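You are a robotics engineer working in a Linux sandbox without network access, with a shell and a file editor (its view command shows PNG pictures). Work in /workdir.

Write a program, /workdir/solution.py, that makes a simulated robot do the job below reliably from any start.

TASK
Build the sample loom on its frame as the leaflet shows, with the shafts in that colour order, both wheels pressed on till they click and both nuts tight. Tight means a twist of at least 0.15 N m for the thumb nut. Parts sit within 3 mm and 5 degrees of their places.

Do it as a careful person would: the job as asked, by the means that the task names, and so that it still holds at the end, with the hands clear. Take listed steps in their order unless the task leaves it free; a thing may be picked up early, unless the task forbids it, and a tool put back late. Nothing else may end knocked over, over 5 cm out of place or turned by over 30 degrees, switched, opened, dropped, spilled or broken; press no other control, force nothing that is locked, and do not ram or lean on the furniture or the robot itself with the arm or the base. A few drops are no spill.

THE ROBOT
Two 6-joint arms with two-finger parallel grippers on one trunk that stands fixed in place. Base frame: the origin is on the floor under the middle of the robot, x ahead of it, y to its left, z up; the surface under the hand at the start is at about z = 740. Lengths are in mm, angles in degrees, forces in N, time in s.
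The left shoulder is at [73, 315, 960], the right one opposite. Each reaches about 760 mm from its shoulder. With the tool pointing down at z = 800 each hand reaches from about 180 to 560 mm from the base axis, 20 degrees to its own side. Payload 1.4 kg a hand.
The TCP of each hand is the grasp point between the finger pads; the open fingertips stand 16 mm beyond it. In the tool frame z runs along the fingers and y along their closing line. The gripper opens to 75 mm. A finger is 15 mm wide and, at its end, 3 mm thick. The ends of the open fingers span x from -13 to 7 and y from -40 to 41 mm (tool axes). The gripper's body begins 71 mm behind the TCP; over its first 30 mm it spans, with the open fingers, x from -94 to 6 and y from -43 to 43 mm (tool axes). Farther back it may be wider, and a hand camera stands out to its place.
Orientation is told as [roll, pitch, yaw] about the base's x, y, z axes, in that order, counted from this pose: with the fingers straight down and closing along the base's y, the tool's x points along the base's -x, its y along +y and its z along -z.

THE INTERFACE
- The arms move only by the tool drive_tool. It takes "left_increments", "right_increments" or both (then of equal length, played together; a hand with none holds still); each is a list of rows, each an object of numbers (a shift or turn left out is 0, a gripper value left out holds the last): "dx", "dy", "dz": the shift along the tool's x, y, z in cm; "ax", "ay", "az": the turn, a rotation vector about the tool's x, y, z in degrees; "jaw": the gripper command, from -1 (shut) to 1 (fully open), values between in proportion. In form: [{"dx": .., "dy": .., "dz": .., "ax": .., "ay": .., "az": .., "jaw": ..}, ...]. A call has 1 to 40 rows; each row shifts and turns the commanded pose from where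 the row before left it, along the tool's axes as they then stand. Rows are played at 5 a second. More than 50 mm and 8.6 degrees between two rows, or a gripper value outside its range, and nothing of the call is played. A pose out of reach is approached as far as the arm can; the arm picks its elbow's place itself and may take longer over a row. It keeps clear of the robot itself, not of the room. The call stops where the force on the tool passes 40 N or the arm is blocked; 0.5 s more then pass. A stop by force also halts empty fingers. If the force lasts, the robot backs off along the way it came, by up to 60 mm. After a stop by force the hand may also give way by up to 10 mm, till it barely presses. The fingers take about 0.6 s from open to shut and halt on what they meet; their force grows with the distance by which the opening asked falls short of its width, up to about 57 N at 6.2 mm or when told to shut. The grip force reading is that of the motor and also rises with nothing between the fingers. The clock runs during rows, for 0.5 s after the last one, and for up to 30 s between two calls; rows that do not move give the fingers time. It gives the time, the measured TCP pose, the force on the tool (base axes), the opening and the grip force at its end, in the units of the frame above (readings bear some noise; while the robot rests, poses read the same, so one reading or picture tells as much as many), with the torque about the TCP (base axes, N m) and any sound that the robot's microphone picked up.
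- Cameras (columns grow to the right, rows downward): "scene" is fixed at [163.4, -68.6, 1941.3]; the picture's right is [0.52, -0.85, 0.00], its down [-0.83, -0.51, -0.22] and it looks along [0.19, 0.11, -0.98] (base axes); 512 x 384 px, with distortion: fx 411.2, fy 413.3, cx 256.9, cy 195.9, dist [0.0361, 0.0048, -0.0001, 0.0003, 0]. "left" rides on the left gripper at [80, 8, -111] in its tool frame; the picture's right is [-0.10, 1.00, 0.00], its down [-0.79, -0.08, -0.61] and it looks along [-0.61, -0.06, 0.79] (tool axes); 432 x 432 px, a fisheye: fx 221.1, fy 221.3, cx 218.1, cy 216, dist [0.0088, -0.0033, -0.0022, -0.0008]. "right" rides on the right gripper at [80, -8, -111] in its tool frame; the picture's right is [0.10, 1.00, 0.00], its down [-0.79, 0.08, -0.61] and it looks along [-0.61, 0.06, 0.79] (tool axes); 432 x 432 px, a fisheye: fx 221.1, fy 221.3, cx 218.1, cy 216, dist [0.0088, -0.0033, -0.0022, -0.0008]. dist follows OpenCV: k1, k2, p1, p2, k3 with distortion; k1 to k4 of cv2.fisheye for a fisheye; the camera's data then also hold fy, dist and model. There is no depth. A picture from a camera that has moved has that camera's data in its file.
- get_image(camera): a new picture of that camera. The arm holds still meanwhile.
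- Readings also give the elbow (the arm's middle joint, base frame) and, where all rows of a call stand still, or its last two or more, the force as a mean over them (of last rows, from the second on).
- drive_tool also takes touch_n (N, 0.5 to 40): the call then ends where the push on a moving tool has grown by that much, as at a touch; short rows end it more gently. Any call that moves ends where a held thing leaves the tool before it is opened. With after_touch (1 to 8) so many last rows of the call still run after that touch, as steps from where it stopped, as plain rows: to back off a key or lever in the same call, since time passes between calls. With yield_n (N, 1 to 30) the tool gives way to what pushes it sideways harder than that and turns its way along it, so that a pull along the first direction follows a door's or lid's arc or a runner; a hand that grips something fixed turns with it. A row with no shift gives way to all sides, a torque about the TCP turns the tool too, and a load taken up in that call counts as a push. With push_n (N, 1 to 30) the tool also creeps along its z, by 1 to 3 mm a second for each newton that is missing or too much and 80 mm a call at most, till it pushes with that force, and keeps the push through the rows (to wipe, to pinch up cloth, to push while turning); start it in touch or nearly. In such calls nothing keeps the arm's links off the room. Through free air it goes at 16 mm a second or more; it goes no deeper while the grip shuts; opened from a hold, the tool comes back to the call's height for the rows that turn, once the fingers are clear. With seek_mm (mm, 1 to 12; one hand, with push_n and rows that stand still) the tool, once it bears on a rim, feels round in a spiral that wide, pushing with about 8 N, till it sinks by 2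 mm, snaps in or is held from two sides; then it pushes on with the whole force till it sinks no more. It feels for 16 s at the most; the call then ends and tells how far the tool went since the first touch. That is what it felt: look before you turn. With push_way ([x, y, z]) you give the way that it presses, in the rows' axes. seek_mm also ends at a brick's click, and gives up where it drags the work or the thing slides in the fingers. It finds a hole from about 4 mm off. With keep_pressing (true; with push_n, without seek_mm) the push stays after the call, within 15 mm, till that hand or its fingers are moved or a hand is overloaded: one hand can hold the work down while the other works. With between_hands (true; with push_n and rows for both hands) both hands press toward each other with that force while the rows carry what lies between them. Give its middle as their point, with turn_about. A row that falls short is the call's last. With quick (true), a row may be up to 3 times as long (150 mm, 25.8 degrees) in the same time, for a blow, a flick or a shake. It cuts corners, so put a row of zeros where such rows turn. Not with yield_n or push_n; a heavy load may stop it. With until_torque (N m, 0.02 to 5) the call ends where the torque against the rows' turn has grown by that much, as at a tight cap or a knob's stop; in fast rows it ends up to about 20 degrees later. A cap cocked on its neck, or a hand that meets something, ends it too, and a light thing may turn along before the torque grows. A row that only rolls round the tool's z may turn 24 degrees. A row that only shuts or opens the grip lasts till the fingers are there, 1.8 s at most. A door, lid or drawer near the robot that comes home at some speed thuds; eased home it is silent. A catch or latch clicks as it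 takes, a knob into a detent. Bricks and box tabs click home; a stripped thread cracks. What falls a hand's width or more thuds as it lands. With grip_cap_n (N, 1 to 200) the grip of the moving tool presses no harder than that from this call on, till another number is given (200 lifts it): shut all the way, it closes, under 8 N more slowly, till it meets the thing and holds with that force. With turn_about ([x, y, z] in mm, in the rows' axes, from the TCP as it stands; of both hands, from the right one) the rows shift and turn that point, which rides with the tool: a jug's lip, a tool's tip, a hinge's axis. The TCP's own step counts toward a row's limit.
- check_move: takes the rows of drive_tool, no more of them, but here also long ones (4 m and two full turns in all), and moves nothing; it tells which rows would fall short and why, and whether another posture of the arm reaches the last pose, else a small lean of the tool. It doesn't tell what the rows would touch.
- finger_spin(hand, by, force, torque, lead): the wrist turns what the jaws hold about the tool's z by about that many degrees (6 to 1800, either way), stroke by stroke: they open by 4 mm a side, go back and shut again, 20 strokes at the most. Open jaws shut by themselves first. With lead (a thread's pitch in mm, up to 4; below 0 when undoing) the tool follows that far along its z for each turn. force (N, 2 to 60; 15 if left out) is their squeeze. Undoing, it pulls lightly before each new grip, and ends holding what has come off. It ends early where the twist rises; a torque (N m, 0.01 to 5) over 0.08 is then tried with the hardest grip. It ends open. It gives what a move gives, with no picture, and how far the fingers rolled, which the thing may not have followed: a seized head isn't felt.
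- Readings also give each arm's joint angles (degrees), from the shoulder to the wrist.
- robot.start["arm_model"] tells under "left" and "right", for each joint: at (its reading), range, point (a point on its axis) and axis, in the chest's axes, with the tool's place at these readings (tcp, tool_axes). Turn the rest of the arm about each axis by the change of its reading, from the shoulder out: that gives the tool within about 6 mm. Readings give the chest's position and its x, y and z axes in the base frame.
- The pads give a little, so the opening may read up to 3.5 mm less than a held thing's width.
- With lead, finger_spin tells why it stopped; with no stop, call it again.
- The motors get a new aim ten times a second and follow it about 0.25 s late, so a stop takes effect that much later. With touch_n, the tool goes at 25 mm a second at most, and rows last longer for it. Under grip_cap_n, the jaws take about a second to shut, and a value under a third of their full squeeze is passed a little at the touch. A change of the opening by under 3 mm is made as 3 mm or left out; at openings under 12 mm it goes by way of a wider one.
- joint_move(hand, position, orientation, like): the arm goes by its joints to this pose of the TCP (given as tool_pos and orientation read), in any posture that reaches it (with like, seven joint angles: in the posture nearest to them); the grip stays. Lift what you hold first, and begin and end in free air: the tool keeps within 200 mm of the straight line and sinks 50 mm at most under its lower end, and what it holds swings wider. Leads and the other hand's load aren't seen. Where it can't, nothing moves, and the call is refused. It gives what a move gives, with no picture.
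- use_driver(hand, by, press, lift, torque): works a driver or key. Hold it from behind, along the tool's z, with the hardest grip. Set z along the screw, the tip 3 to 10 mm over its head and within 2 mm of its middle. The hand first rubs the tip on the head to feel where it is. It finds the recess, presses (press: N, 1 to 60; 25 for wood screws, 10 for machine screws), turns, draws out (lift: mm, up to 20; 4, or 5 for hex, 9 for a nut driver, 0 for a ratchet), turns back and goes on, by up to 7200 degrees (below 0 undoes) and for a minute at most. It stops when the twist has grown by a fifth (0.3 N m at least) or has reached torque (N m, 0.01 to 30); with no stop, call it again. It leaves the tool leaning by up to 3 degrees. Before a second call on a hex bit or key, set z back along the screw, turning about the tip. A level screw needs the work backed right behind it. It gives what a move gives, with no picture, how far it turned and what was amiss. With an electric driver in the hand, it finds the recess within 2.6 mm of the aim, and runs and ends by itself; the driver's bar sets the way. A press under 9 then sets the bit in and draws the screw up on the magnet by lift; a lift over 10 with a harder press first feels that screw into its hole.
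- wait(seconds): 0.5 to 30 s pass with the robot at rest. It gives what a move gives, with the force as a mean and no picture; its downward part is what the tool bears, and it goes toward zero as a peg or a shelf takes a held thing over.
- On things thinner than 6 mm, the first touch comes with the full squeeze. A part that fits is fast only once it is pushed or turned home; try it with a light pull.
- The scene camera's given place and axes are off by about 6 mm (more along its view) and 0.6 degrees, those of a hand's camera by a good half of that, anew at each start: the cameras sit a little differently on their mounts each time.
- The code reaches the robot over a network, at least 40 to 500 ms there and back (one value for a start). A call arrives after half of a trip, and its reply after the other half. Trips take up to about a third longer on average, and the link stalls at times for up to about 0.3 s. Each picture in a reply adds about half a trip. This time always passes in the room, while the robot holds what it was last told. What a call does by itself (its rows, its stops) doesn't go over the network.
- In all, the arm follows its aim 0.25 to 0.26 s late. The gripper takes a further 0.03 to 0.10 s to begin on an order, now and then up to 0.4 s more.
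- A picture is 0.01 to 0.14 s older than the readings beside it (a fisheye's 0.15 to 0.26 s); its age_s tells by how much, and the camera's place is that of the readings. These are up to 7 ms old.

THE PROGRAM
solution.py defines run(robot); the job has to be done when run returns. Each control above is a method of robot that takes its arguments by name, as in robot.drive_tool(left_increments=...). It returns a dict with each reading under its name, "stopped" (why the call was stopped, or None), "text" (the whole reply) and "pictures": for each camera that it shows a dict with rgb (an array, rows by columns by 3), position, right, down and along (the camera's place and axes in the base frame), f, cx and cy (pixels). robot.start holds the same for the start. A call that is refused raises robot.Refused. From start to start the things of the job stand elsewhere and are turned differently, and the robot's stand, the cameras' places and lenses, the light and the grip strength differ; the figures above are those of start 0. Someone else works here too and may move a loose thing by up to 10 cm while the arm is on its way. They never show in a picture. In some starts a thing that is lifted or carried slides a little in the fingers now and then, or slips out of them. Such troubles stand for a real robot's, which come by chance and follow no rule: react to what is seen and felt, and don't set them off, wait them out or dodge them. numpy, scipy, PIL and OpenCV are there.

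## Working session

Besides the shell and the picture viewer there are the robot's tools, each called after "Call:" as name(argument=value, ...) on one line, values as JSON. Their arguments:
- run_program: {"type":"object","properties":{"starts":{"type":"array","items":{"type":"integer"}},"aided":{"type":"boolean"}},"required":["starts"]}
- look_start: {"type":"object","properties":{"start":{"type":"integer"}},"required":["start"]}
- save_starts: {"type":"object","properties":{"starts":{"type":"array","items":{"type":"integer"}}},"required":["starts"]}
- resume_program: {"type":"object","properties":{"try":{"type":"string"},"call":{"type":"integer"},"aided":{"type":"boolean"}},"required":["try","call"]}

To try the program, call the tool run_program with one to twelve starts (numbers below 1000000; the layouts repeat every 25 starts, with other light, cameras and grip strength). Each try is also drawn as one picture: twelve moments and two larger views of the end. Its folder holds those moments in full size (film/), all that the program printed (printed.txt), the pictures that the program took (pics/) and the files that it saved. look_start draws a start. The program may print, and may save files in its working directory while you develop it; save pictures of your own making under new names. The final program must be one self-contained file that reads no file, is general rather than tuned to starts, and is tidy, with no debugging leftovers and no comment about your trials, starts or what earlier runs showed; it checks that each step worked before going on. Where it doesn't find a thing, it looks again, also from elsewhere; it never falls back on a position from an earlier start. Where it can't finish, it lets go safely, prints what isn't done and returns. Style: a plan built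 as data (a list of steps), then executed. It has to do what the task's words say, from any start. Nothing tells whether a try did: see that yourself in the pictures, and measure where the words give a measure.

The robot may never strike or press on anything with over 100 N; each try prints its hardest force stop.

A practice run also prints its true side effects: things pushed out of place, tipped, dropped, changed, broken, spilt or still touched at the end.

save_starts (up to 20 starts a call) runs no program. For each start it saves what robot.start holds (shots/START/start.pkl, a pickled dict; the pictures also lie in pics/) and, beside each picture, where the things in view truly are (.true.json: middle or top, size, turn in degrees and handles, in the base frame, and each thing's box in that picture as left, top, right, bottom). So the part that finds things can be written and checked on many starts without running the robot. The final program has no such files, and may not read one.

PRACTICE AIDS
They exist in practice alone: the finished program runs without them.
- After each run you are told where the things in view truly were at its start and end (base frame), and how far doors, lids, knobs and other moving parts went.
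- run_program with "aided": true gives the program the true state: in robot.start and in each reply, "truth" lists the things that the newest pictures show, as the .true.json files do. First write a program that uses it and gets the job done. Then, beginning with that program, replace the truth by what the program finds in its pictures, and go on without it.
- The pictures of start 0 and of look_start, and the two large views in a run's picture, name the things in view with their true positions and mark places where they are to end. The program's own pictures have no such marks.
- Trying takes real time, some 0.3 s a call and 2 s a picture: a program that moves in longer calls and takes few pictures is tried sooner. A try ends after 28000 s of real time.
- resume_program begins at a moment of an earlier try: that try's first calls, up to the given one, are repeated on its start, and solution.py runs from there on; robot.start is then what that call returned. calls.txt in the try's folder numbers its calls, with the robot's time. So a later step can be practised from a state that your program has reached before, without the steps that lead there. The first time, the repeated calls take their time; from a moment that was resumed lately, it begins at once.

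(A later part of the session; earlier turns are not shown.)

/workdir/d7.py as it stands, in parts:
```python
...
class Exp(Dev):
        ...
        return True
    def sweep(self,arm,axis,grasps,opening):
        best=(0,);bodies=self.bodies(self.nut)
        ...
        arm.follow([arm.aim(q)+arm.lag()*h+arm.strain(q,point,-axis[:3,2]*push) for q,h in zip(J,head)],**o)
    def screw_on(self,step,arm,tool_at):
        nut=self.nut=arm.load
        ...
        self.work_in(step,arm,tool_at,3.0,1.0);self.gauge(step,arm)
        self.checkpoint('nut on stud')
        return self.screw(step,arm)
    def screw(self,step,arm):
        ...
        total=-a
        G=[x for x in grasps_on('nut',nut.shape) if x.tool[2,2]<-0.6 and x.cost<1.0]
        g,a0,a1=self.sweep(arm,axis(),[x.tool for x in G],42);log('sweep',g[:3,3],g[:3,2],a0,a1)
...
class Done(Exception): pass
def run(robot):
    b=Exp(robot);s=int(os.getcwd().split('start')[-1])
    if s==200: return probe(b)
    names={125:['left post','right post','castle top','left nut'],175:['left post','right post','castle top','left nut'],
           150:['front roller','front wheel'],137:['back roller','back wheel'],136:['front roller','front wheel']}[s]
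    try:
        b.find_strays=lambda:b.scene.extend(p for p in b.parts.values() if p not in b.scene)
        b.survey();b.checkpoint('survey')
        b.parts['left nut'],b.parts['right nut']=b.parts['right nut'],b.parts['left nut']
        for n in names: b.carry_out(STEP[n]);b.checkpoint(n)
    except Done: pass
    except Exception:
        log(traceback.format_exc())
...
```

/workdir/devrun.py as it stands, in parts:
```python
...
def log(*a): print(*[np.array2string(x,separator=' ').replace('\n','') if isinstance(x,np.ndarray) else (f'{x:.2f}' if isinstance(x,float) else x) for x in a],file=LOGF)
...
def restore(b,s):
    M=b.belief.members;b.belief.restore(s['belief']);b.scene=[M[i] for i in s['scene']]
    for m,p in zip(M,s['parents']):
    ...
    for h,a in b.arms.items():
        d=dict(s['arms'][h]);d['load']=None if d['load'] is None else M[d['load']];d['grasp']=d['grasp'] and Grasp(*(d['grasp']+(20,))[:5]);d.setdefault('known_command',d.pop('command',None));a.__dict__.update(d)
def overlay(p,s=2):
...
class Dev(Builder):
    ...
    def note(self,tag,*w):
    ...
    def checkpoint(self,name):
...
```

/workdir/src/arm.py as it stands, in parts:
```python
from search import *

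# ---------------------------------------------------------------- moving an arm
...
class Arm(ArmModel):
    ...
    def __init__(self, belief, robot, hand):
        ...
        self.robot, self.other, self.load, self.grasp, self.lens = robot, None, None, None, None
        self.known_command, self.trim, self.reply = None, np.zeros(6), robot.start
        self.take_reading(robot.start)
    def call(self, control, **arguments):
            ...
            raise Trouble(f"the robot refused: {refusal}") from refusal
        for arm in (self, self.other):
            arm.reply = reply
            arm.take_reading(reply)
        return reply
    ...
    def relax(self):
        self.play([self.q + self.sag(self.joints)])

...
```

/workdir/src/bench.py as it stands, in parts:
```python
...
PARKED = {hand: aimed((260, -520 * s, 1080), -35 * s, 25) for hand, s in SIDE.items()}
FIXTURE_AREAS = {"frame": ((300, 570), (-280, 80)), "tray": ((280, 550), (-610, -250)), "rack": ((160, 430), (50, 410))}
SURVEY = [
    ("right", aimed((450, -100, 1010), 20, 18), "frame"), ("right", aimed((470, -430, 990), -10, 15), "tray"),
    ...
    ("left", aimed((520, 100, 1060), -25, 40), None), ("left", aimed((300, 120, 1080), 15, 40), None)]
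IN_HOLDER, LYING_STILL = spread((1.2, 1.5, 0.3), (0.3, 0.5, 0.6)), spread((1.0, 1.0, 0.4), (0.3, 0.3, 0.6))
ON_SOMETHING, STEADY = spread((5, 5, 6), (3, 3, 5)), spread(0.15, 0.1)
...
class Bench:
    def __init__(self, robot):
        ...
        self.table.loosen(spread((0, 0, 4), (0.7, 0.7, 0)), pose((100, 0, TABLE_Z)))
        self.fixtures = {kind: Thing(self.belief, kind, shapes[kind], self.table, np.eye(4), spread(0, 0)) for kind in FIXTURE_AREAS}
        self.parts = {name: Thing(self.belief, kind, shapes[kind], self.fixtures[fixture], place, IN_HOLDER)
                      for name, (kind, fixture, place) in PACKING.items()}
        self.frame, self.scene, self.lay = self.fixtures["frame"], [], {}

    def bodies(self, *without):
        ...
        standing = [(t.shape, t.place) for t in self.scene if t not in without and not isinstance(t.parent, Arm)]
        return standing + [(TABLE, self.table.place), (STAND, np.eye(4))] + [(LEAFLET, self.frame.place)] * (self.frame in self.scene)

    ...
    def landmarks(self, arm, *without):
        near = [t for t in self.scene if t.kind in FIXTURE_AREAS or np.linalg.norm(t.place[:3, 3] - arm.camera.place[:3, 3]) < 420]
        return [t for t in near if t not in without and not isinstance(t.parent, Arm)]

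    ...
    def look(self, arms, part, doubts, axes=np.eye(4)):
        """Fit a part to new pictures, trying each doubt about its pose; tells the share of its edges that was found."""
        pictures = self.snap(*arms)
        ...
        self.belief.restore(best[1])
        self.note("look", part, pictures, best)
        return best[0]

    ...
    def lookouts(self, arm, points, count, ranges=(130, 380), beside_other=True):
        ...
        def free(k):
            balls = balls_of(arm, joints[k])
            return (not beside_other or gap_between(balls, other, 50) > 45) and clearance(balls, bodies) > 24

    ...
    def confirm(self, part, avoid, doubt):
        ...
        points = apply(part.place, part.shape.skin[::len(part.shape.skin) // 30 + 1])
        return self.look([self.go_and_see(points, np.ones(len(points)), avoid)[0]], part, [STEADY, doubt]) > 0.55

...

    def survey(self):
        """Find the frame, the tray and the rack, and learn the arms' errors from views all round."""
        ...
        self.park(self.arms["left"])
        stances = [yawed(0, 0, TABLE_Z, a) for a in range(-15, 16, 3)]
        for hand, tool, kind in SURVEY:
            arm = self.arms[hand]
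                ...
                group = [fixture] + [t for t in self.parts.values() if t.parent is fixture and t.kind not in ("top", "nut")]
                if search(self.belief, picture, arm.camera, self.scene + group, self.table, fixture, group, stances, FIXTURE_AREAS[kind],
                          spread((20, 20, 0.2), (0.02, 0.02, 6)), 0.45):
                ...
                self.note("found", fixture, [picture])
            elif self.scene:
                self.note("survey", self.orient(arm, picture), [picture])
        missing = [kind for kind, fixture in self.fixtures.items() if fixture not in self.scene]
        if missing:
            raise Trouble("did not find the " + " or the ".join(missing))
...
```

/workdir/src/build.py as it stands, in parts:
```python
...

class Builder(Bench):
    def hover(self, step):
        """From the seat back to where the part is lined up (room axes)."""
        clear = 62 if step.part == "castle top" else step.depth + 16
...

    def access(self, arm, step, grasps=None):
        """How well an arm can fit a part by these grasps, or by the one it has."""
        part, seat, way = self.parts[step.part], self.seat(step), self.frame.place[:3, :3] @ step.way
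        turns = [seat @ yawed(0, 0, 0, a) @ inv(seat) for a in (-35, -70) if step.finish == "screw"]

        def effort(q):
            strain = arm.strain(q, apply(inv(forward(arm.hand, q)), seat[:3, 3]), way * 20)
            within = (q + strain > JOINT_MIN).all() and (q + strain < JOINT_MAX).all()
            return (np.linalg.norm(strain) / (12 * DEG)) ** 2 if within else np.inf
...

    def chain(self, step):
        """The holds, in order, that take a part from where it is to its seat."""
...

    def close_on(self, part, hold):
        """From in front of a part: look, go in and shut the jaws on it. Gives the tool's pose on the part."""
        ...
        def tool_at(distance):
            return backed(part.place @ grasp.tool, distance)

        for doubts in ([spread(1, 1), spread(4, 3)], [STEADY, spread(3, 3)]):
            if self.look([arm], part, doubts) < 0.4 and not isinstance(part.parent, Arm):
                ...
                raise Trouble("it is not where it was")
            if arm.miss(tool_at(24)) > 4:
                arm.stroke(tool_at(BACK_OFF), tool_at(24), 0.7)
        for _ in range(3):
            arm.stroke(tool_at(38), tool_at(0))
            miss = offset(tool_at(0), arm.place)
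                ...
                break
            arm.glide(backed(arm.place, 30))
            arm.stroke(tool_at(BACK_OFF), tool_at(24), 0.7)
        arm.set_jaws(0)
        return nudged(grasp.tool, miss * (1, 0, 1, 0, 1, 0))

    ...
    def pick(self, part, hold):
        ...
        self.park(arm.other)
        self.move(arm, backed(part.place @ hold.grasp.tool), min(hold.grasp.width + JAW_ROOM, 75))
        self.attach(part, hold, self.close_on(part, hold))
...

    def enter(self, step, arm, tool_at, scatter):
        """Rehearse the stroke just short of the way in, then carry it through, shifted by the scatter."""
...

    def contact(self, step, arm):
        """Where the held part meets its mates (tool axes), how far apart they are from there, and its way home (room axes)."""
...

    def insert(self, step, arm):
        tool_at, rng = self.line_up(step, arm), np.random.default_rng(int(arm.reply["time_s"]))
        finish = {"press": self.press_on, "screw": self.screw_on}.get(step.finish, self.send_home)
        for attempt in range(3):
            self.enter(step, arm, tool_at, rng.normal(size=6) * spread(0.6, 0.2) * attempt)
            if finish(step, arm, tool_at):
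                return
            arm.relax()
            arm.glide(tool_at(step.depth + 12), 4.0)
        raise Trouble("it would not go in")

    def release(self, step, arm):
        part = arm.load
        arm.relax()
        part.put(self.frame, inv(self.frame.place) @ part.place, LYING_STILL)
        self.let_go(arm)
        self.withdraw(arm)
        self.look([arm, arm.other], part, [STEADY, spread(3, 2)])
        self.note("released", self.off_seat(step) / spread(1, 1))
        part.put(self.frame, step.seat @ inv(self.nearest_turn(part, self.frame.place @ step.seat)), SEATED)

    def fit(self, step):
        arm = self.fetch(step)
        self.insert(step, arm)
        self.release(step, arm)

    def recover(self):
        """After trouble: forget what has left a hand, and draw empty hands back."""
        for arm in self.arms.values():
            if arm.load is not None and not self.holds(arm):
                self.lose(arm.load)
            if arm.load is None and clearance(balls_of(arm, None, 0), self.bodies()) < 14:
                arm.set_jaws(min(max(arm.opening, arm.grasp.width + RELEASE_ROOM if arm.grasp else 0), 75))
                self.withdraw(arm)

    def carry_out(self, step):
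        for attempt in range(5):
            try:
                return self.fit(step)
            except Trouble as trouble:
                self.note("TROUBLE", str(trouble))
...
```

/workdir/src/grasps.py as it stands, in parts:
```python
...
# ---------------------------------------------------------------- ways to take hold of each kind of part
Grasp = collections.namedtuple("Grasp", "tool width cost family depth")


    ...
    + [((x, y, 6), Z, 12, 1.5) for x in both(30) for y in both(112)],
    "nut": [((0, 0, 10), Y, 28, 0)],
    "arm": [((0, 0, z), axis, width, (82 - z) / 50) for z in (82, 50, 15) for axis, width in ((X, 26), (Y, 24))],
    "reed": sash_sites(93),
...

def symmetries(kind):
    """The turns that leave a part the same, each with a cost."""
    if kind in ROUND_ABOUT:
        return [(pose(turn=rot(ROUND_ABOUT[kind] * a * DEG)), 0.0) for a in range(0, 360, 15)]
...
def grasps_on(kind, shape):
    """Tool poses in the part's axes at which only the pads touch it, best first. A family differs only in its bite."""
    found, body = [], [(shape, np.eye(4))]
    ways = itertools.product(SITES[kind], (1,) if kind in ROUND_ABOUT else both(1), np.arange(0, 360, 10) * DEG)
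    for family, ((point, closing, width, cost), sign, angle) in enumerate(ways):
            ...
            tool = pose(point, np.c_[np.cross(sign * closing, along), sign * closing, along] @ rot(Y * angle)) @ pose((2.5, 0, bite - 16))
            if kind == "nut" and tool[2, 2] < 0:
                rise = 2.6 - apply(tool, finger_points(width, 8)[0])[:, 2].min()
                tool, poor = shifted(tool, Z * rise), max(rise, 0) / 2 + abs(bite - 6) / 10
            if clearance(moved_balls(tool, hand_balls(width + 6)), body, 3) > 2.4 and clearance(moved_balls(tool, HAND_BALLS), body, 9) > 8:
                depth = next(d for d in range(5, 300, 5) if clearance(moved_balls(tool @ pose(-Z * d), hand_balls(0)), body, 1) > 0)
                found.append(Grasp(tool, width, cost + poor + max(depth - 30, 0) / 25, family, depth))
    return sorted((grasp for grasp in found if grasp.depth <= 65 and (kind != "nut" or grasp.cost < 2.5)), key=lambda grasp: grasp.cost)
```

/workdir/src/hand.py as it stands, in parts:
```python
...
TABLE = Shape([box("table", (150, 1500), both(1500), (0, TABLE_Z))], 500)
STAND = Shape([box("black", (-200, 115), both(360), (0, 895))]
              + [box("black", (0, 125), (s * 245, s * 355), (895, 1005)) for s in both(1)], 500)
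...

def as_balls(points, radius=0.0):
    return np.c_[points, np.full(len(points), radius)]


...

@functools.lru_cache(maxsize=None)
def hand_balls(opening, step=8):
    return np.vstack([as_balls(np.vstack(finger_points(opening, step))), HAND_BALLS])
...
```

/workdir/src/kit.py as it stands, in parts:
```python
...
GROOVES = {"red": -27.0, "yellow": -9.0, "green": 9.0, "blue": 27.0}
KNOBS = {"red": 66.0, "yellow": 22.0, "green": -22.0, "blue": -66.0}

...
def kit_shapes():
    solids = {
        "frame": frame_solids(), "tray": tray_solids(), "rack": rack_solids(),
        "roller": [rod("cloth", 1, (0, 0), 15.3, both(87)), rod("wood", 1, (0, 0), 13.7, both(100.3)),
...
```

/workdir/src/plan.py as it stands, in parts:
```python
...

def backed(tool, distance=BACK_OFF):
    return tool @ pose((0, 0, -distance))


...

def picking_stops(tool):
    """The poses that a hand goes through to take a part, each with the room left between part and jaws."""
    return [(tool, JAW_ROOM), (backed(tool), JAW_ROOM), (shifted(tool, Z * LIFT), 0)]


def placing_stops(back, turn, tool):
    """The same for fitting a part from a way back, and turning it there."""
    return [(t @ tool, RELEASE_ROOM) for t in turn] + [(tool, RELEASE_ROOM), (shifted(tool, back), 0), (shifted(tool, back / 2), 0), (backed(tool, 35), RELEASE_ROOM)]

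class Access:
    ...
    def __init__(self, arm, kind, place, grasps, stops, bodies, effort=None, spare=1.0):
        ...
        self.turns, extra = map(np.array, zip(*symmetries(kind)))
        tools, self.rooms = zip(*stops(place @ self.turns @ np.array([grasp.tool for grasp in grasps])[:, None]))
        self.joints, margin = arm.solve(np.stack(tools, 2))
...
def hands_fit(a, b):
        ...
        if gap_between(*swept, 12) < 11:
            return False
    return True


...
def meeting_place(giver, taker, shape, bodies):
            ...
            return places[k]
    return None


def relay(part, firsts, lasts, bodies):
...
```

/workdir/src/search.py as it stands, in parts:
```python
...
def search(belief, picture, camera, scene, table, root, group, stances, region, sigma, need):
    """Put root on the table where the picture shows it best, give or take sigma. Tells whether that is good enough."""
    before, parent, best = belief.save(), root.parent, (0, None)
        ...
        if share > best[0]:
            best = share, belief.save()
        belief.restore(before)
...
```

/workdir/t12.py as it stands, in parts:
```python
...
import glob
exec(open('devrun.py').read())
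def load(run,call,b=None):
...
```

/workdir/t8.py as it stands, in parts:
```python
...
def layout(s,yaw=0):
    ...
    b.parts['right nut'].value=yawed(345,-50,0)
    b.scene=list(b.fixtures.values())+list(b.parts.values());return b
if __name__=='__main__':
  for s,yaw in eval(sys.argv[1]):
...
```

```bash
cd /workdir; cat > /tmp/e.py <<'E'
from rep import *
between('hand','STAND = Shape(','\n\ndef as_balls','''STAND = Shape([box("black", (-200, 146), both(470), (0, 865)), box("black", (-200, 118), both(360), (865, 895)),
               box("black", (-100, 0), both(45), (895, 2000))] + [box("black", (0, 125), (s * 245, s * 355), (895, 1005)) for s in both(1)], 500)
''')
rep('kit','''"frame": frame_solids(), "tray": tray_solids(), "rack": rack_solids(),''','''"frame": frame_solids(), "tray": tray_solids(), "rack": rack_solids(), "leaflet": [box("cloth", (0, 1), both(210.5), (0, 302.5))],''',
 '''KNOBS = {''','''LEAFLET_LEAN = pose(turn=rot(Y * 28.3 * DEG))
KNOBS = {''')
rep('bench','''FIXTURE_AREAS = {"frame": ((300, 570), (-280, 80)), "tray": ((280, 550), (-610, -250)), "rack": ((160, 430), (50, 410))}''',
'''FIXTURE_AREAS = {"frame": ((300, 570), (-280, 80)), "tray": ((280, 550), (-610, -250)), "rack": ((160, 430), (50, 410))}
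LEAFLET_AREA, CLUTTER_HEIGHT = ((190, 330), (-90, 90)), 75''',
'''        self.frame, self.scene, self.lay = self.fixtures["frame"], [], {}
''','''        self.leaflet = Thing(self.belief, "leaflet", shapes["leaflet"], self.table, np.eye(4), spread(0, 0))
        self.frame, self.scene, self.lay = self.fixtures["frame"], [], {}
''',
''' + [(LEAFLET, self.frame.place)] * (self.frame in self.scene)''','',
'''return [t for t in near if t not in without and not''','''return [t for t in near if t not in (*without, self.leaflet) and not''',
'''return (not beside_other or gap_between(balls, other, 50) > 45) and clearance(balls, bodies) > 24''',
'''return ((balls[:, 2] - balls[:, 3]).min() > TABLE_Z + CLUTTER_HEIGHT and clearance(balls, bodies) > 24
                    and (not beside_other or gap_between(balls, other, 50) > 45))''',
'''"""Fit a part to new pictures, trying each doubt about its pose; tells the share of its edges that was found."""''',
'''"""Fit a part to new pictures, trying each doubt about its pose; tells how much of it should show and the share found."""''',
'''        self.note("look", part, pictures, best)
        return best[0]''','''        self.note("look", part, pictures, best)
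        return Fit(best[2], best[0], {})''',
'''part, [STEADY, doubt]) > 0.55''','''part, [STEADY, doubt]).share > 0.55''',
'''        stances = [yawed(0, 0, TABLE_Z, a) for a in range(-15, 16, 3)]
        for hand''','''        stances = [yawed(0, 0, TABLE_Z, a) for a in range(-15, 16, 3)]
        for hand''',
'''                self.note("survey", self.orient(arm, picture), [picture])
''','''                self.note("survey", self.orient(arm, picture), [picture])
                self.spot_leaflet(arm, picture, stances)
''',
'''    def survey(self):''','''    def spot_leaflet(self, arm, picture, stances):
        """The leaflet stands behind the frame; it only has to be kept clear of, so the fullest view of it counts."""
        if self.frame not in self.scene:
            return
        saved, scene = self.belief.save(), [thing for thing in self.scene if thing is not self.leaflet] + [self.leaflet]
        region = (inv(self.table.place) @ self.frame.place)[:2, 3:] + LEAFLET_AREA
        fit = search(self.belief, picture, arm.camera, scene, self.table, self.leaflet, [self.leaflet],
                     [stance @ LEAFLET_LEAN for stance in stances], region, spread((8, 8, 0.5), (0.1, 0.4, 2)), 0.6)
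        self.note("leaflet", fit and (fit.seen, fit.share), (inv(self.frame.place) @ self.leaflet.place)[:3, 3])
        if fit and fit.seen * fit.share ** 4 > self.leaflet_seen:
            self.scene, self.leaflet_seen = scene, fit.seen * fit.share ** 4
        else:
            self.belief.restore(saved)

    def survey(self):''',
'''self.scene, self.lay = self.fixtures["frame"], [], {}''','''self.scene, self.lay, self.leaflet_seen = self.fixtures["frame"], [], {}, 20''')
rep('search','''Tells whether that is good enough."""''','''Gives the fit if it is good enough, else None."""''',
'''best = share, belief.save()''','''best = share, belief.save(), fit''','''        return False
    belief.restore(best[1])
    return True''','''        return None
    belief.restore(best[1])
    return best[2]''')
rep('devrun.py','''M=b.belief.members;b.belief.restore(s['belief']);''','''M=b.belief.members;n=len(b.belief.cov);b.belief.restore(s['belief']);b.belief.cov=np.pad(b.belief.cov,(0,n-len(b.belief.cov)));''')
rep('t8.py',"b.scene=list(b.fixtures.values())+list(b.parts.values())","b.leaflet.value=b.frame.value@yawed(248,0,0)@LEAFLET_LEAN;b.scene=list(b.fixtures.values())+list(b.parts.values())+[b.leaflet]")
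E
PYTHONPATH=. python3 /tmp/e.py
cat > /tmp/a.py <<'E'
import sys; sys.path.insert(0,'/workdir')
from t12 import *
stances = [yawed(0, 0, TABLE_Z, a) for a in range(-15, 16, 3)]
for run in ('024_start125','024_start137','024_start136'):
  for k in (2,3,4,5,7,8,9,10,11):
    c=calls(run)[k];b,(arm,),(p,)=load(run,c);b.orient(arm,p);t=time.time()
    b.note=lambda *w:print(run,k,np.array(w[1]),w[2],round(time.time()-t,1))
    b.spot_leaflet(arm,p,stances)
E
python3 /tmp/a.py
```

```text
024_start125 2 [180.   1.] [247.2  24.4   0.3] 0.6
024_start125 3 [78.7  0.9] [245.5  20.7  -0. ] 0.6
024_start125 4 [148.5   1. ] [247.2  21.9   0.5] 0.6
024_start125 5 [104.9   1. ] [250.4  20.6   0.1] 0.6
024_start125 7 [127.7   1. ] [248.   21.    0.6] 0.7
024_start125 8 [199.1   1. ] [247.3  20.4   0.5] 0.7
024_start125 9 [146.9   0.9] [252.8  18.    0.3] 0.6
024_start125 10 [241.   1.] [247.2  21.4   1.1] 0.7
024_start125 11 [151.9   1. ] [246.7  20.6   0.6] 0.6
024_start137 2 [102.9   1. ] [246.8 -52.9  -0.1] 0.6
024_start137 3 [103.7   0.9] [245.4 -62.8  -0.1] 0.6
024_start137 4 [150.1   0.9] [243.4 -58.3   0.6] 0.6
024_start137 5 [156.6   0.9] [243.1 -58.5   0.8] 0.9
024_start137 7 [107.2   0.8] [244.4 -60.9   0.6] 0.6
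024_start137 8 [106.5   1. ] [247.9 -60.8   0.3] 0.9
024_start137 9 [80.3  0.9] [265.6 -80.2   0.3] 0.5
024_start137 10 [172.2   0.9] [244.9 -62.    0.8] 1.0
024_start137 11 [140.1   1. ] [246.3 -59.7   0.3] 0.8
024_start136 2 [168.    0.9] [244.1 -39.3   0.3] 0.7
024_start136 3 [89.2  0.9] [244.4 -41.5  -0. ] 0.6
024_start136 4 [147.4   0.9] [244.5 -38.6   0.5] 0.6
024_start136 5 [157.5   1. ] [241.  -39.1   0.9] 0.6
024_start136 7 [94.2  1. ] [245.1 -41.8   0.3] 0.6
024_start136 8 [141.6   1. ] [245.3 -40.7   0.1] 0.6
024_start136 9 [80.2  1. ] [252.4 -48.1   0.2] 0.6
024_start136 10 [165.3   1. ] [243.8 -41.6   0.4] 0.7
024_start136 11 [141.   1.] [243.5 -40.9   0.3] 0.6
```

```bash
cd /workdir; cat > /tmp/e.py <<'E'
from rep import *
between('bench','    def spot_leaflet','    def survey','')
between('bench','FIXTURE_AREAS =','IN_HOLDER','''FIXTURE_AREAS = {"frame": ((300, 570), (-280, 80)), "tray": ((280, 550), (-610, -250)), "rack": ((160, 430), (50, 410)),
                 "leaflet": ((550, 820), (-340, 110))}
HOLDERS, CLUTTER_HEIGHT = ("frame", "tray", "rack"), 75
SURVEY = [
    ("right", aimed((450, -100, 1010), 20, 18), "frame"), ("right", aimed((470, -430, 990), -10, 15), "tray"),
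    ("right", aimed((420, -300, 1010), 55, 35), "frame"), ("right", aimed((420, -280, 1000), -55, 25), "tray"),
    ("right", aimed((330, -450, 1000), 40, 50), "leaflet"), ("right", aimed((330, -200, 1010), -25, 40), None),
    ("left", aimed((440, 220, 1050), -10, 20), "rack"), ("left", aimed((400, 150, 1070), -70, 30), "frame"),
    ("left", aimed((440, 180, 1060), 25, 30), "rack"), ("left", aimed((300, 380, 1070), -35, 50), None),
    ("left", aimed((520, 100, 1060), -25, 40), "leaflet"), ("left", aimed((300, 120, 1080), 15, 40), None)]
''')
rep('bench','for kind in FIXTURE_AREAS}','for kind in HOLDERS}',
'self.leaflet = Thing(','self.fixtures["leaflet"] = Thing(',
'self.scene, self.lay, self.leaflet_seen = self.fixtures["frame"], [], {}, 20','self.scene, self.lay = self.fixtures["frame"], [], {}',
'if t.kind in FIXTURE_AREAS or np','if t.kind in HOLDERS or np',
'if t not in (*without, self.leaflet) and not','if t not in without and t.kind != "leaflet" and not',
'''                self.spot_leaflet(arm, picture, stances)
''','',
'''        stances = [yawed(0, 0, TABLE_Z, a) for a in range(-15, 16, 3)]
''','',
'''                if search(self.belief, picture, arm.camera, self.scene + group,''','''                stances = [yawed(0, 0, TABLE_Z, a) @ (LEAFLET_LEAN if kind == "leaflet" else np.eye(4)) for a in range(-15, 16, 3)]
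                if self.scene:
                    self.orient(arm, picture)
                if search(self.belief, picture, arm.camera, self.scene + group,''',
'missing = [kind for kind, fixture in self.fixtures.items() if fixture not in self.scene]','missing = [kind for kind in HOLDERS if self.fixtures[kind] not in self.scene]')
rep('bench','''                if self.scene:
                    self.orient(arm, picture)
                if search''','''                if kind == "leaflet":
                    self.orient(arm, picture)
                if search''')
rep('t8.py',"b.leaflet.value=","b.fixtures['leaflet'].value=","+[b.leaflet]","")

between('build','    def access(','    def chain','''    def access(self, arm, step, grasps=None):
        """How well an arm can fit a part by these grasps, or by the one it has."""
        part, seat = self.parts[step.part], self.seat(step)
        turns = [seat @ yawed(0, 0, 0, a) @ inv(seat) for a in (-35, -70) if step.finish == "screw"]
        return Access(arm, part.kind, seat, grasps or [arm.grasp._replace(tool=inv(part.value))],
                      functools.partial(placing_stops, self.hover(step), turns), self.bodies(part), spare=1.0 if grasps else 0.3)

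''')
between('build','        for doubts in ([spread(1, 1)','            if arm.miss(tool_at(24))','''        viewers = [arm]
        if self.look(viewers, part, [spread(1, 1), spread(4, 3)]).seen < 15 and arm.other.load is None:
            self.move(arm.other, self.viewpoint(arm.other, part, [part.shape.bounds.mean(0)], self.frame), 75)
            viewers.append(arm.other)
        for doubts in ([STEADY, spread(4, 3)], [STEADY, spread(3, 3)]):
''')
between('build','        viewers = [arm]','        for _ in range(3):\n            arm.stroke(tool_at(38)','''        def check(doubts):
            fit = self.look(viewers, part, doubts)
            if fit.seen > 12 and fit.share < 0.4 and not isinstance(part.parent, Arm):
                self.lose(part)
                raise Trouble("it is not where it was")
            return fit.seen

        viewers = [arm]
        if check([spread(1, 1), spread(4, 3)]) < 15 and arm.other.load is None:
            self.move(arm.other, self.viewpoint(arm.other, part, [part.shape.bounds.mean(0)], self.frame), 75)
            viewers.append(arm.other)
            check([STEADY, spread(4, 3)])
        arm.stroke(tool_at(BACK_OFF), tool_at(24), 0.7)
        check([STEADY, spread(3, 3)])
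        if arm.miss(tool_at(24)) > 4:
            arm.stroke(tool_at(BACK_OFF), tool_at(24), 0.7)
''')
rep('build','''        arm.set_jaws(0)
        return nudged(grasp.tool, miss''','''        arm.set_jaws(0, **options)
        return nudged(grasp.tool, miss''','def close_on(self, part, hold):','def close_on(self, part, hold, **options):')
between('build','    def enter(','    def contact','''    def enter(self, step, arm, tool_at, rng):
        """Rehearse the stroke just short of the way in, then carry it through; where it lands on the rim, aim anew."""
        mouth, arm.trim, aim_off = step.depth, np.zeros(6), np.zeros(3)
        near, through, inside = FITS.get(arm.load.kind, (1.8, 9, 6))
        for learn in (0.7, 0.5, 0.4):
            arm.stroke(tool_at(mouth + 29), tool_at(mouth + 7), learn)
            aside, heights = self.gauge(step, arm, STEADY)
            if aside < near and np.ptp(heights) < 3:
                break
        for hop in range(4):
            arm.stroke(*(shifted(tool_at(height), aim_off) for height in (mouth + 25, mouth - through)))
            self.note("entered", *self.misses(step))
            if self.height(step) > mouth - inside:
                landed = self.frame.place[:3, :3] @ self.misses(step)[0].mean(0)
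                self.work_in(step, arm, tool_at, 2.0 + 0.5 * hop, 0.8 + 0.1 * hop)
            if self.height(step) < mouth - inside:
                return True
            arm.relax()
            arm.glide(tool_at(mouth + 10), 4.0)
            aim_off += np.cross(self.frame.place[:3, :3] @ step.way, rng.normal(size=3)) * 0.3 * hop - 0.7 * landed
        return False

''')
between('build','    def insert(','    def release','''    def insert(self, step, arm):
        tool_at, rng = self.line_up(step, arm), np.random.default_rng(int(arm.reply["time_s"]))
        for _ in range(2):
            if self.enter(step, arm, tool_at, rng):
                if (self.start_thread if step.finish == "screw" else self.send_home)(step, arm, tool_at):
                    return
                arm.relax()
                arm.glide(tool_at(step.depth + 12), 4.0)
        raise Trouble("it would not go in")

    def press_on(self, step):
        """Squeeze a wheel and the rail behind it between the jaws, beside the roller, till it clicks."""
        wheel, rng = self.parts[step.part], np.random.default_rng(0)

        def off_rail(arm, q):
            x, _, z = apply(inv(self.frame.place) @ forward(arm.hand, q), (-1, 0, 11))
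            return rng.uniform() if z < RAIL_TOP - 4 and abs(x - step.seat[0, 3]) > 10 else np.inf

        for _ in range(4):
            holds = [hold for arm in self.arms.values() for hold in Access(
                arm, "wheel", wheel.place, PINCHES, lambda tool: picking_stops(tool)[:2], self.bodies(), functools.partial(off_rail, arm)).holds(1)]
            if not holds:
                raise Trouble("found no way to press it on")
            hold = min(holds, key=lambda hold: hold.cost)
            arm, heard = hold.arm, len(hold.arm.sounds)
            self.note("chain", [hold])
            self.park(arm.other)
            self.move(arm, backed(wheel.place @ hold.grasp.tool), hold.grasp.width + JAW_ROOM)
            self.close_on(wheel, hold, grip_cap_n=20)
            for force in (30, 40, 200):
                self.note("pinch", arm.opening, arm.reply[arm.hand + "_gripper_force"], arm.sounds[heard:])
                if not {"snap", "click"} & {*arm.sounds[heard:]}:
                    arm.set_jaws(0, grip_cap_n=force)
            self.note("pinch", arm.opening, arm.reply[arm.hand + "_gripper_force"], arm.sounds[heard:])
            arm.play([arm.command, arm.q, arm.q], hold.grasp.width + JAW_ROOM, grip_cap_n=200)
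            self.withdraw(arm)
            if {"snap", "click"} & {*arm.sounds[heard:]}:
                return
        raise Trouble("it did not click")

''')
rep('build','''        self.release(step, arm)

    def recover''','''        self.release(step, arm)
        if step.finish == "press":
            self.press_on(step)

    def recover''','''

class Builder''','''# For fits unlike the rest: how near (mm) the aim has to be, how far past the way in the stroke aims, and how far down counts as in.
FITS = {"roller": (1.8, 18, 6), "wheel": (1.1, 9, 4), "nut": (1.1, 4, -2)}


class Builder''')
rep('grasps','''BITES =''','''BITES =''','''

def symmetries''','''
# With the jaws across a wheel and the rail behind it: where the roller's axis passes the fingers (tool x, z).
PINCHES = [Grasp(pose((0, 13, 0), np.diag([-s, s, -1.0])) @ pose((-x, 0, -z)), 44, cost, (s, x), 20)
           for x, z, cost in ((22.3, 5, 0), (17.3, 27.8, 0.8), (-2, 32.2, 0.4)) for s in both(1)]


def symmetries''')
rep('arm','''        for arm in (self, self.other):
            arm.reply = reply
''','''        self.sounds += re.findall(r"\\w+", " ".join(re.findall("heard:(.*)", reply["text"])))
        for arm in (self, self.other):
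            arm.reply = reply
''','self.known_command, self.trim, self.reply = None, np.zeros(6), robot.start','self.known_command, self.trim, self.reply, self.sounds = None, np.zeros(6), robot.start, []',
'from search import *','from search import *\nimport re',
'''        self.play([self.q + self.sag(self.joints)])''','''        self.follow([self.q + self.sag(self.joints)])''')
E
PYTHONPATH=. python3 /tmp/e.py; grep -h heard runs/*/log.txt | sort | uniq -c; sed -n '/def send_home/,/def insert/p' src/build.py | head -5
cat > /tmp/a.py <<'E'
import sys; sys.path.insert(0,'/workdir')
from t8 import *
for s in (0,12,11,1,2,21):
    b=layout(s,0)
    for st in PLAN[:4]:
        b.parts[st.part].put(b.frame,st.seat,spread(1,1))
        if st.finish:
            def stop(*w): print(s,st.part,*[f'{h.arm.hand} c={h.cost:.1f} {h.grasp.family} p={h.grasp.tool[:3,3].round()} z={h.grasp.tool[:3,2].round(1)}' for h in w[1]]);raise KeyError
            b.note=stop
            try: b.press_on(st)
            except KeyError: pass
            except Trouble as e: print(s,st.part,e)
E
python3 /tmp/a.py; python3 t8.py "[(0,0),(12,0),(11,0)]" wheel nut
```

```text
      2    >> drive_tool heard: snap
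      1    >> drive_tool heard: thud, thud, thud
    def send_home(self, step, arm, tool_at):
        """Lower a part that is at its way in, working it on where it sticks; tells whether it got to its seat."""
        point, _, way = self.contact(step, arm)
        stride, stalls, seen = np.clip(7 * arm.softness(point, way), 14, 50), 0, False
        for _ in range(24):
0 front wheel right c=1.6 (1, 22.3) p=[20. 13. 11.] z=[ 0.3  0.  -1. ]
0 back wheel right c=1.6 (1, 22.3) p=[12. 13. 19.] z=[ 0.7  0.  -0.7]
12 front wheel right c=1.9 (1, 22.3) p=[17. 13. 15.] z=[ 0.5  0.  -0.9]
12 back wheel right c=1.8 (1, 22.3) p=[12. 13. 19.] z=[ 0.7  0.  -0.7]
11 front wheel right c=1.7 (1, 22.3) p=[22. 13.  5.] z=[ 0.  0. -1.]
11 back wheel right c=2.0 (1, 22.3) p=[17. 13. 15.] z=[ 0.5  0.  -0.9]
1 front wheel right c=1.6 (1, 22.3) p=[17. 13. 15.] z=[ 0.5  0.  -0.9]
1 back wheel right c=1.6 (1, 22.3) p=[12. 13. 19.] z=[ 0.7  0.  -0.7]
2 front wheel right c=2.2 (1, 22.3) p=[17. 13. 15.] z=[ 0.5  0.  -0.9]
2 back wheel right c=2.0 (1, 22.3) p=[17. 13. 15.] z=[ 0.5  0.  -0.9]
21 front wheel right c=1.9 (1, 22.3) p=[17. 13. 15.] z=[ 0.5  0.  -0.9]
21 back wheel right c=1.8 (1, 22.3) p=[17. 13. 15.] z=[ 0.5  0.  -0.9]
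start 0 [432.   0.]
   front wheel r c=8.1 p=[ -0. -12.  10.] z=[ 0.   0.5 -0.9] | 15
   back wheel r c=4.1 p=[-0. -8.  6.] z=[ 0.   0.6 -0.8] | 4
   left nut l c=3.8 p=[-5.  9. 18.] z=[ 0.3 -0.6 -0.8] | 0
   right nut found no way to hold it that reaches its place 2
start 12 [ 432. -200.]
   front wheel r c=9.7 p=[  3. -12.  10.] z=[-0.2  0.5 -0.8] | 14
   back wheel r c=6.9 p=[-0. -8.  6.] z=[ 0.   0.6 -0.8] | 2
   left nut r c=4.3 p=[-8.  4. 19.] z=[ 0.4 -0.3 -0.9] | 1
   right nut found no way to hold it that reaches its place 0
start 11 [ 482. -150.]
   front wheel r c=8.2 p=[  3. -12.  10.] z=[-0.2  0.5 -0.8] | 14
   back wheel r c=4.7 p=[-0. -8.  6.] z=[ 0.   0.6 -0.8] | 2
   left nut l c=5.0 p=[-3. 11. 17.] z=[ 0.2 -0.7 -0.6] | 0
   right nut found no way to hold it that reaches its place 0
```

```bash
cd /workdir; cat > t13.py <<'E'
import sys; sys.path.insert(0,'/workdir')
from t8 import *
from strays import STRAY
def nut_tools(rng,n,incl):
    out=[]
    for _ in range(n):
        az,pitch,inc=rng.uniform(0,360),rng.uniform(-75,75),rng.uniform(-incl,incl)
        Rm=rot(Z*az*DEG)@rot(X*inc*DEG)@rot(-Y*pitch*DEG)@POINTING_DOWN
        T=pose(turn=Rm);F=[apply(T,f) for f in finger_points(36,8)];tip=np.array([apply(T,[(x,s*15,16) for x in(-9,5.5)]) for s in (1,-1)])
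        low=tip[0,:,2].argmin();c=tip[:,low].mean(0)   # lowest corner
        fw=unit(Rm[:,2]*(1,1,0))
        T=shifted(T,-c*(1,1,0)+fw*rng.uniform(-3,6)+Z*(2.5-np.vstack(F)[:,2].min()))
        out.append((T,abs(inc),pitch))
    return out
if __name__=='__main__':
  rng=np.random.default_rng(0);G=nut_tools(rng,30000,24);T=np.array([g[0] for g in G]);inc=np.array([g[1] for g in G])
  for s,p in STRAY.items():
    b=layout(s);nut=b.parts['right nut'];nut.value=pose(p);b.fixtures['leaflet'].value=b.frame.value@yawed(248,-40,0)@LEAFLET_LEAN
    for st in PLAN[:13]: b.parts[st.part].put(b.frame,st.seat,spread(1,1))
    bodies=[x for x in b.bodies(nut) if x[0] is not TABLE];res=[]
    for lim in (3,12,24):
        best=(-99,)
        for arm in b.arms.values():
            tools=nut.place@T;q,m=arm.solve(tools);m2=arm.solve(shifted(tools,Z*35))[1]
            for k in np.flatnonzero((m>3)&(m2>3)&(inc<lim))[:500]:
                B=arm_balls(arm.hand,q[k],36);big=B[B[:,3]>0];g=(big[:,2]-big[:,3]).min()-740
                if g>best[0]:
                    g=min(g,clearance(big,bodies),clearance(B[B[:,2]>740+p[2]+6],bodies)+4)
                    if g>best[0]: best=(g,arm.hand[0],G[k][2],inc[k],np.arctan2(tools[k][1,2],tools[k][0,2])/DEG)
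        res.append(' '.join(f'{x:4.0f}' if not isinstance(x,str) else x for x in best))
    print(s,p,nut.place[:2,3].round(),' | '.join(res))
E
python3 t13.py
```

```text
0 (282, -137, 8) [576. 190.]   12 l   -1    2  -31 |   12 l   12   12  -28 |   12 l   10   15  -51
1 (324, 1, 0) [679. 278.]    2 l   32    1   -7 |    2 l   32    1   -7 |   -1 l   33    2  -10
2 (381, -34, 0) [713. 175.]  -10 l   44    0    7 |    3 l   50   11   27 |   14 l   38   24   22
3 (315, 39, 0) [600. 273.]    6 l   18    1  -28 |   14 l   22   11  -37 |   14 l   22   11  -37
4 (359, -43, 0) [582. 179.]   30 l    6    3   70 |   30 l   23    9  -93 |   30 l   23    9  -93
5 (365, 51, 0) [647. 281.]   30 l   35    2  -43 |   30 l   28    8  -25 |   30 l   27   16  -34
6 (364, 49, 0) [646. 328.]   30 l   35    2  -44 |   30 l   28    8  -26 |   30 l    4   22   19
7 (347, 26, 0) [617. 198.]   28 l   28    2  -42 |   30 l   27   11  -49 |   30 l   37   14  -66
8 (353, -1, 0) [634. 272.]   30 l   29    2  -52 |   30 l   22   10  -41 |   30 l   29    2  -52
9 (366, 10, 0) [660. 193.]   20 l   32    1  -35 |   30 l   33    8  -53 |   30 l   27   16  -34
10 (318, -134, 0) [562. 193.]   18 l    9    2    5 |   18 l   12   10  -48 |   20 l   16   13  -44
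11 (350, -76, 0) [691.  92.]   -1 l   42    2  -17 |    0 l   48   11    9 |    4 l   47   17   22
16 (419, -63, 0) [697. 107.]   -4 l   52    1   19 |   10 l   47   11   16 |   29 l  -31   23  -46
17 (263, -140, 8) [625.  70.]   10 l   40    2  -60 |   11 l   47    9  -46 |   11 l   43   12  -51
18 (340, 14, 0) [584. 241.]   23 l   16    1  -56 |   25 l   30   10  -65 |   29 l   30   23  -75
19 (334, -129, 0) [564. 144.]   30 l   15    3  -19 |   30 l   22   11  -39 |   30 l   10   15  -54
20 (353, 46, 0) [637. 269.]   30 l   29    1  -42 |   30 l   33    7  -49 |   30 l   33    7  -49
21 (330, -154, 0) [622.  18.]   10 l   36    3  -29 |   17 l   33    8  -25 |   23 l   30   19  -33
22 (366, -93, 0) [655. 222.]   27 l   31    0   11 |   30 l   26    9   -8 |   30 l   15   22  -16
24 (327, -3, 0) [565. 157.]   12 l   24    2   53 |   16 l   24   10   50 |   18 l   27   13   50
```

```bash
cd /workdir; cat > /tmp/e.py <<'E'
from rep import *
rep('grasps','''Grasp = collections.namedtuple("Grasp", "tool width cost family depth")
''','''# tool: its pose on the part; depth: how far the part reaches between the fingers; back: the way out (tool axes).
Grasp = collections.namedtuple("Grasp", "tool width cost family depth back", defaults=[-Z])
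''','''    "nut": [((0, 0, 10), Y, 28, 0)],
''','','''@functools.lru_cache(maxsize=None)
def grasps_on''','''def nut_grasps():
    """From above, at any lean, with the fingertips just clear of what the nut lies on; slanting jaws and short bites cost more."""
    found = []
    for lean, slant, bite in itertools.product(range(-60, 61, 4), (0, -11, 11, -22, 22), (7, 4, 1)):
        tool = pose(turn=rot(X * slant * DEG) @ rot(-Y * lean * DEG) @ POINTING_DOWN)
        tips = apply(tool, [(x, y, 16) for x in (-9, 5.5) for y in both(15)])
        ahead = tips[:, 0].max() - bite - 2 if lean >= 0 else tips[:, 0].min() + bite + 2
        tool = shifted(tool, (-ahead, -tips[:, 1].mean(), 2.6 - apply(tool, np.vstack(finger_points(36, 8)))[:, 2].min()))
        found.append(Grasp(tool, 28, abs(lean) / 60 + (slant / 11) ** 2 + (7 - bite) ** 2 / 30, (lean // 12, slant), 15, tool[2, :3]))
    return sorted(found, key=lambda grasp: grasp.cost)


@functools.lru_cache(maxsize=None)
def grasps_on''','''    found, body = [], [(shape, np.eye(4))]
''','''    if kind == "nut":
        return nut_grasps()
    found, body = [], [(shape, np.eye(4))]
''','''            if kind == "nut" and tool[2, 2] < 0:
                rise = 2.6 - apply(tool, finger_points(width, 8)[0])[:, 2].min()
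                tool, poor = shifted(tool, Z * rise), max(rise, 0) / 2 + abs(bite - 6) / 10
''','',''' and (kind != "nut" or grasp.cost < 2.5))''',')')
rep('plan','''def backed(tool, distance=BACK_OFF):
    return tool @ pose((0, 0, -distance))
''','''def backed(tool, distance=BACK_OFF, back=-Z):
    """Tool poses drawn back along a way in their own axes."""
    out = tool.copy()
    out[..., :3, 3] += distance * (tool[..., :3, :3] * back[..., None, :]).sum(-1)
    return out
''','''def picking_stops(tool):''','''def picking_stops(tool, back):''','''(backed(tool), JAW_ROOM), (shifted''','''(backed(tool, BACK_OFF, back), JAW_ROOM), (shifted''',
'''def placing_stops(back, turn, tool):
    """The same for fitting a part from a way back, and turning it there."""
    return [(t @ tool, RELEASE_ROOM) for t in turn] + [(tool, RELEASE_ROOM), (shifted(tool, back), 0), (shifted(tool, back / 2), 0), (backed(tool, 35), RELEASE_ROOM)]''',
'''def placing_stops(hover, turns, tool, back):
    """The same for fitting a part from where it hovers, and turning it there."""
    return [(turn @ tool, RELEASE_ROOM) for turn in [np.eye(4), *turns]] + [
        (shifted(tool, hover), 0), (shifted(tool, hover / 2), 0), (backed(tool, 35, back), RELEASE_ROOM)]''',
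'''np.array([grasp.tool for grasp in grasps])[:, None]))''','''np.array([grasp.tool for grasp in grasps])[:, None],
                                       np.array([grasp.back for grasp in grasps])[:, None]))''')
rep('build','lambda tool: picking_stops(tool)[:2]','lambda *way: picking_stops(*way)[:2]',
'return backed(part.place @ grasp.tool, distance)','return backed(part.place @ grasp.tool, distance, grasp.back)',
'arm.glide(backed(arm.place, 30))','arm.glide(backed(arm.place, 30, grasp.back))',
'self.move(arm, backed(part.place @ hold.grasp.tool), min(','self.move(arm, backed(part.place @ hold.grasp.tool, BACK_OFF, hold.grasp.back), min(',
'for a in (-35, -70) if','for a in (-20, -40) if')
rep('devrun.py',"Grasp(*(d['grasp']+(20,))[:5])","Grasp(*d['grasp'])")
E
PYTHONPATH=. python3 /tmp/e.py
cat > t14.py <<'E'
import sys; sys.path.insert(0,'/workdir')
from t8 import *
from strays import STRAY
import build
build.relay=lambda *a:[]
for s in eval(sys.argv[1]):
    b=layout(s);b.fixtures['leaflet'].value=b.frame.value@yawed(248,-40,0)@LEAFLET_LEAN
    for st in PLAN[:13]: b.parts[st.part].put(b.frame,st.seat,spread(1,1))
    out=[]
    for st,p in ((PLAN[14],(183,-140,8)),(PLAN[13],STRAY.get(s))):
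        if p is None: continue
        b.parts['left nut'].value=b.parts['right nut'].value=pose((0,0,-100));nut=b.parts[st.part];nut.value=pose(p);t=time.time()
        try: h,=b.chain(st);out.append(f'{h.arm.hand[0]} c={h.cost:4.1f} {h.grasp.family[0]*12},{h.grasp.family[1]} {time.time()-t:.0f}s')
        except Trouble as e:
            G=grasps_on('nut',nut.shape)
            f=lambda A:A.arm.hand[0]+str(sorted({h.grasp.family[0]*12 for h in A.holds(1)}))
            out.append('NONE pick '+' '.join(f(Access(a,'nut',nut.place,G,picking_stops,b.bodies(nut))) for a in b.arms.values())+' place '+' '.join(f(b.access(a,st,G)) for a in b.arms.values()))
    print(s,b.frame.place[:2,3],' | '.join(out),flush=True)
E
(python3 t14.py "range(0,12)" > /tmp/o1 &  python3 t14.py "range(12,25)" > /tmp/o2; wait); cat /tmp/o1 /tmp/o2
```

```text
0 [432.   0.] l c= 5.7 36,0 4s | l c= 4.6 24,0 1s
1 [482. -50.] NONE pick l[-12, 0, 12, 24, 36, 48] r[] place l[48, 60] r[-36, -24, -12, 0, 12, 24, 36, 48, 60] | NONE pick l[] r[] place l[-24, -12, 0, 12, 24, 36, 48, 60] r[24, 36, 48, 60]
2 [ 482. -100.] r c= 9.6 36,-11 8s | NONE pick l[] r[] place l[0, 12, 24, 36, 48, 60] r[12, 24, 36, 48, 60]
3 [ 430. -115.] r c= 8.3 24,-11 9s | l c= 8.4 24,-11 5s
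4 [ 382. -100.] r c= 7.7 24,-11 12s | l c= 4.5 24,0 1s
5 [ 432. -100.] r c= 8.3 24,-11 9s | l c= 4.9 36,0 0s
6 [432. -50.] l c= 8.7 48,0 8s | l c= 4.9 36,0 0s
7 [ 432. -150.] r c= 7.7 12,-11 9s | l c= 5.1 36,0 0s
8 [432. -50.] l c= 8.7 48,0 10s | l c= 4.9 36,0 0s
9 [ 432. -150.] r c= 7.9 24,-11 8s | l c= 5.6 36,0 0s
10 [382.   0.] l c= 5.2 36,0 5s | l c= 4.3 24,0 1s
11 [ 482. -150.] r c= 8.4 36,-11 7s | l c=11.2 36,11 2s
12 [ 432. -200.] r c= 4.9 24,0 1s
13 [ 478. -139.] r c= 8.8 36,-11 9s
14 [482. -50.] NONE pick l[-12, 0, 12, 24, 36, 48] r[] place l[48, 60] r[-36, -24, -12, 0, 12, 24, 36, 48, 60]
15 [ 482. -150.] r c= 8.4 36,-11 7s
16 [ 432. -150.] r c= 7.8 12,-11 10s | l c=10.2 36,11 2s
17 [ 479. -107.] r c=12.2 36,-11 6s | l c= 5.3 36,0 2s
18 [ 382. -100.] r c= 7.9 24,-11 11s | l c= 4.4 24,0 1s
19 [382. -50.] l c= 6.3 48,0 3s | l c= 4.4 24,0 2s
20 [ 432. -100.] r c= 8.5 24,-11 9s | l c= 4.8 36,0 0s
21 [ 432. -150.] r c= 7.8 24,-11 8s | l c= 6.2 36,0 3s
22 [432.   0.] l c= 5.7 36,0 4s | l c= 4.9 36,0 0s
23 [ 482. -100.] r c=10.2 36,-11 6s
24 [ 382. -150.] r c= 7.5 12,-11 12s | l c= 7.9 24,-11 6s
```

```bash
cd /workdir; python3 - <<'E'
s=open('d7.py').read()
i=s.index('    def press_on');j=s.index('    def sweep')
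s=s[:i]+s[j:]
s=s.replace('def screw_on','def start_thread').replace("x.tool[2,2]<-0.6 and x.cost<1.0","x.family[1]==0 and x.cost<0.8 and abs(x.cost*60-round(x.cost*60))<1e-6")
s=s[:s.index('def run(robot)')]+'''def run(robot):
    b=Exp(robot);s=int(os.getcwd().split('start')[-1])
    names=['left post','right post','castle top','left nut'] if s%25==0 and s>200 else [st.part for st in PLAN[:4]]
    try:
        b.find_strays=lambda:b.scene.extend(p for p in b.parts.values() if p not in b.scene)
        b.survey();b.checkpoint('survey')
        b.parts['left nut'],b.parts['right nut']=b.parts['right nut'],b.parts['left nut']
        for n in names: b.carry_out(STEP[n]);b.checkpoint(n)
    except Done: pass
    except Exception:
        log(traceback.format_exc())
'''
s=s.replace("self.checkpoint('nut on stud')","self.checkpoint('nut on stud')")
open('d7.py','w').write(s)
E
sh mk.sh devrun.py d7.py; python3 -c "import solution"
```

```text
(no output)
```

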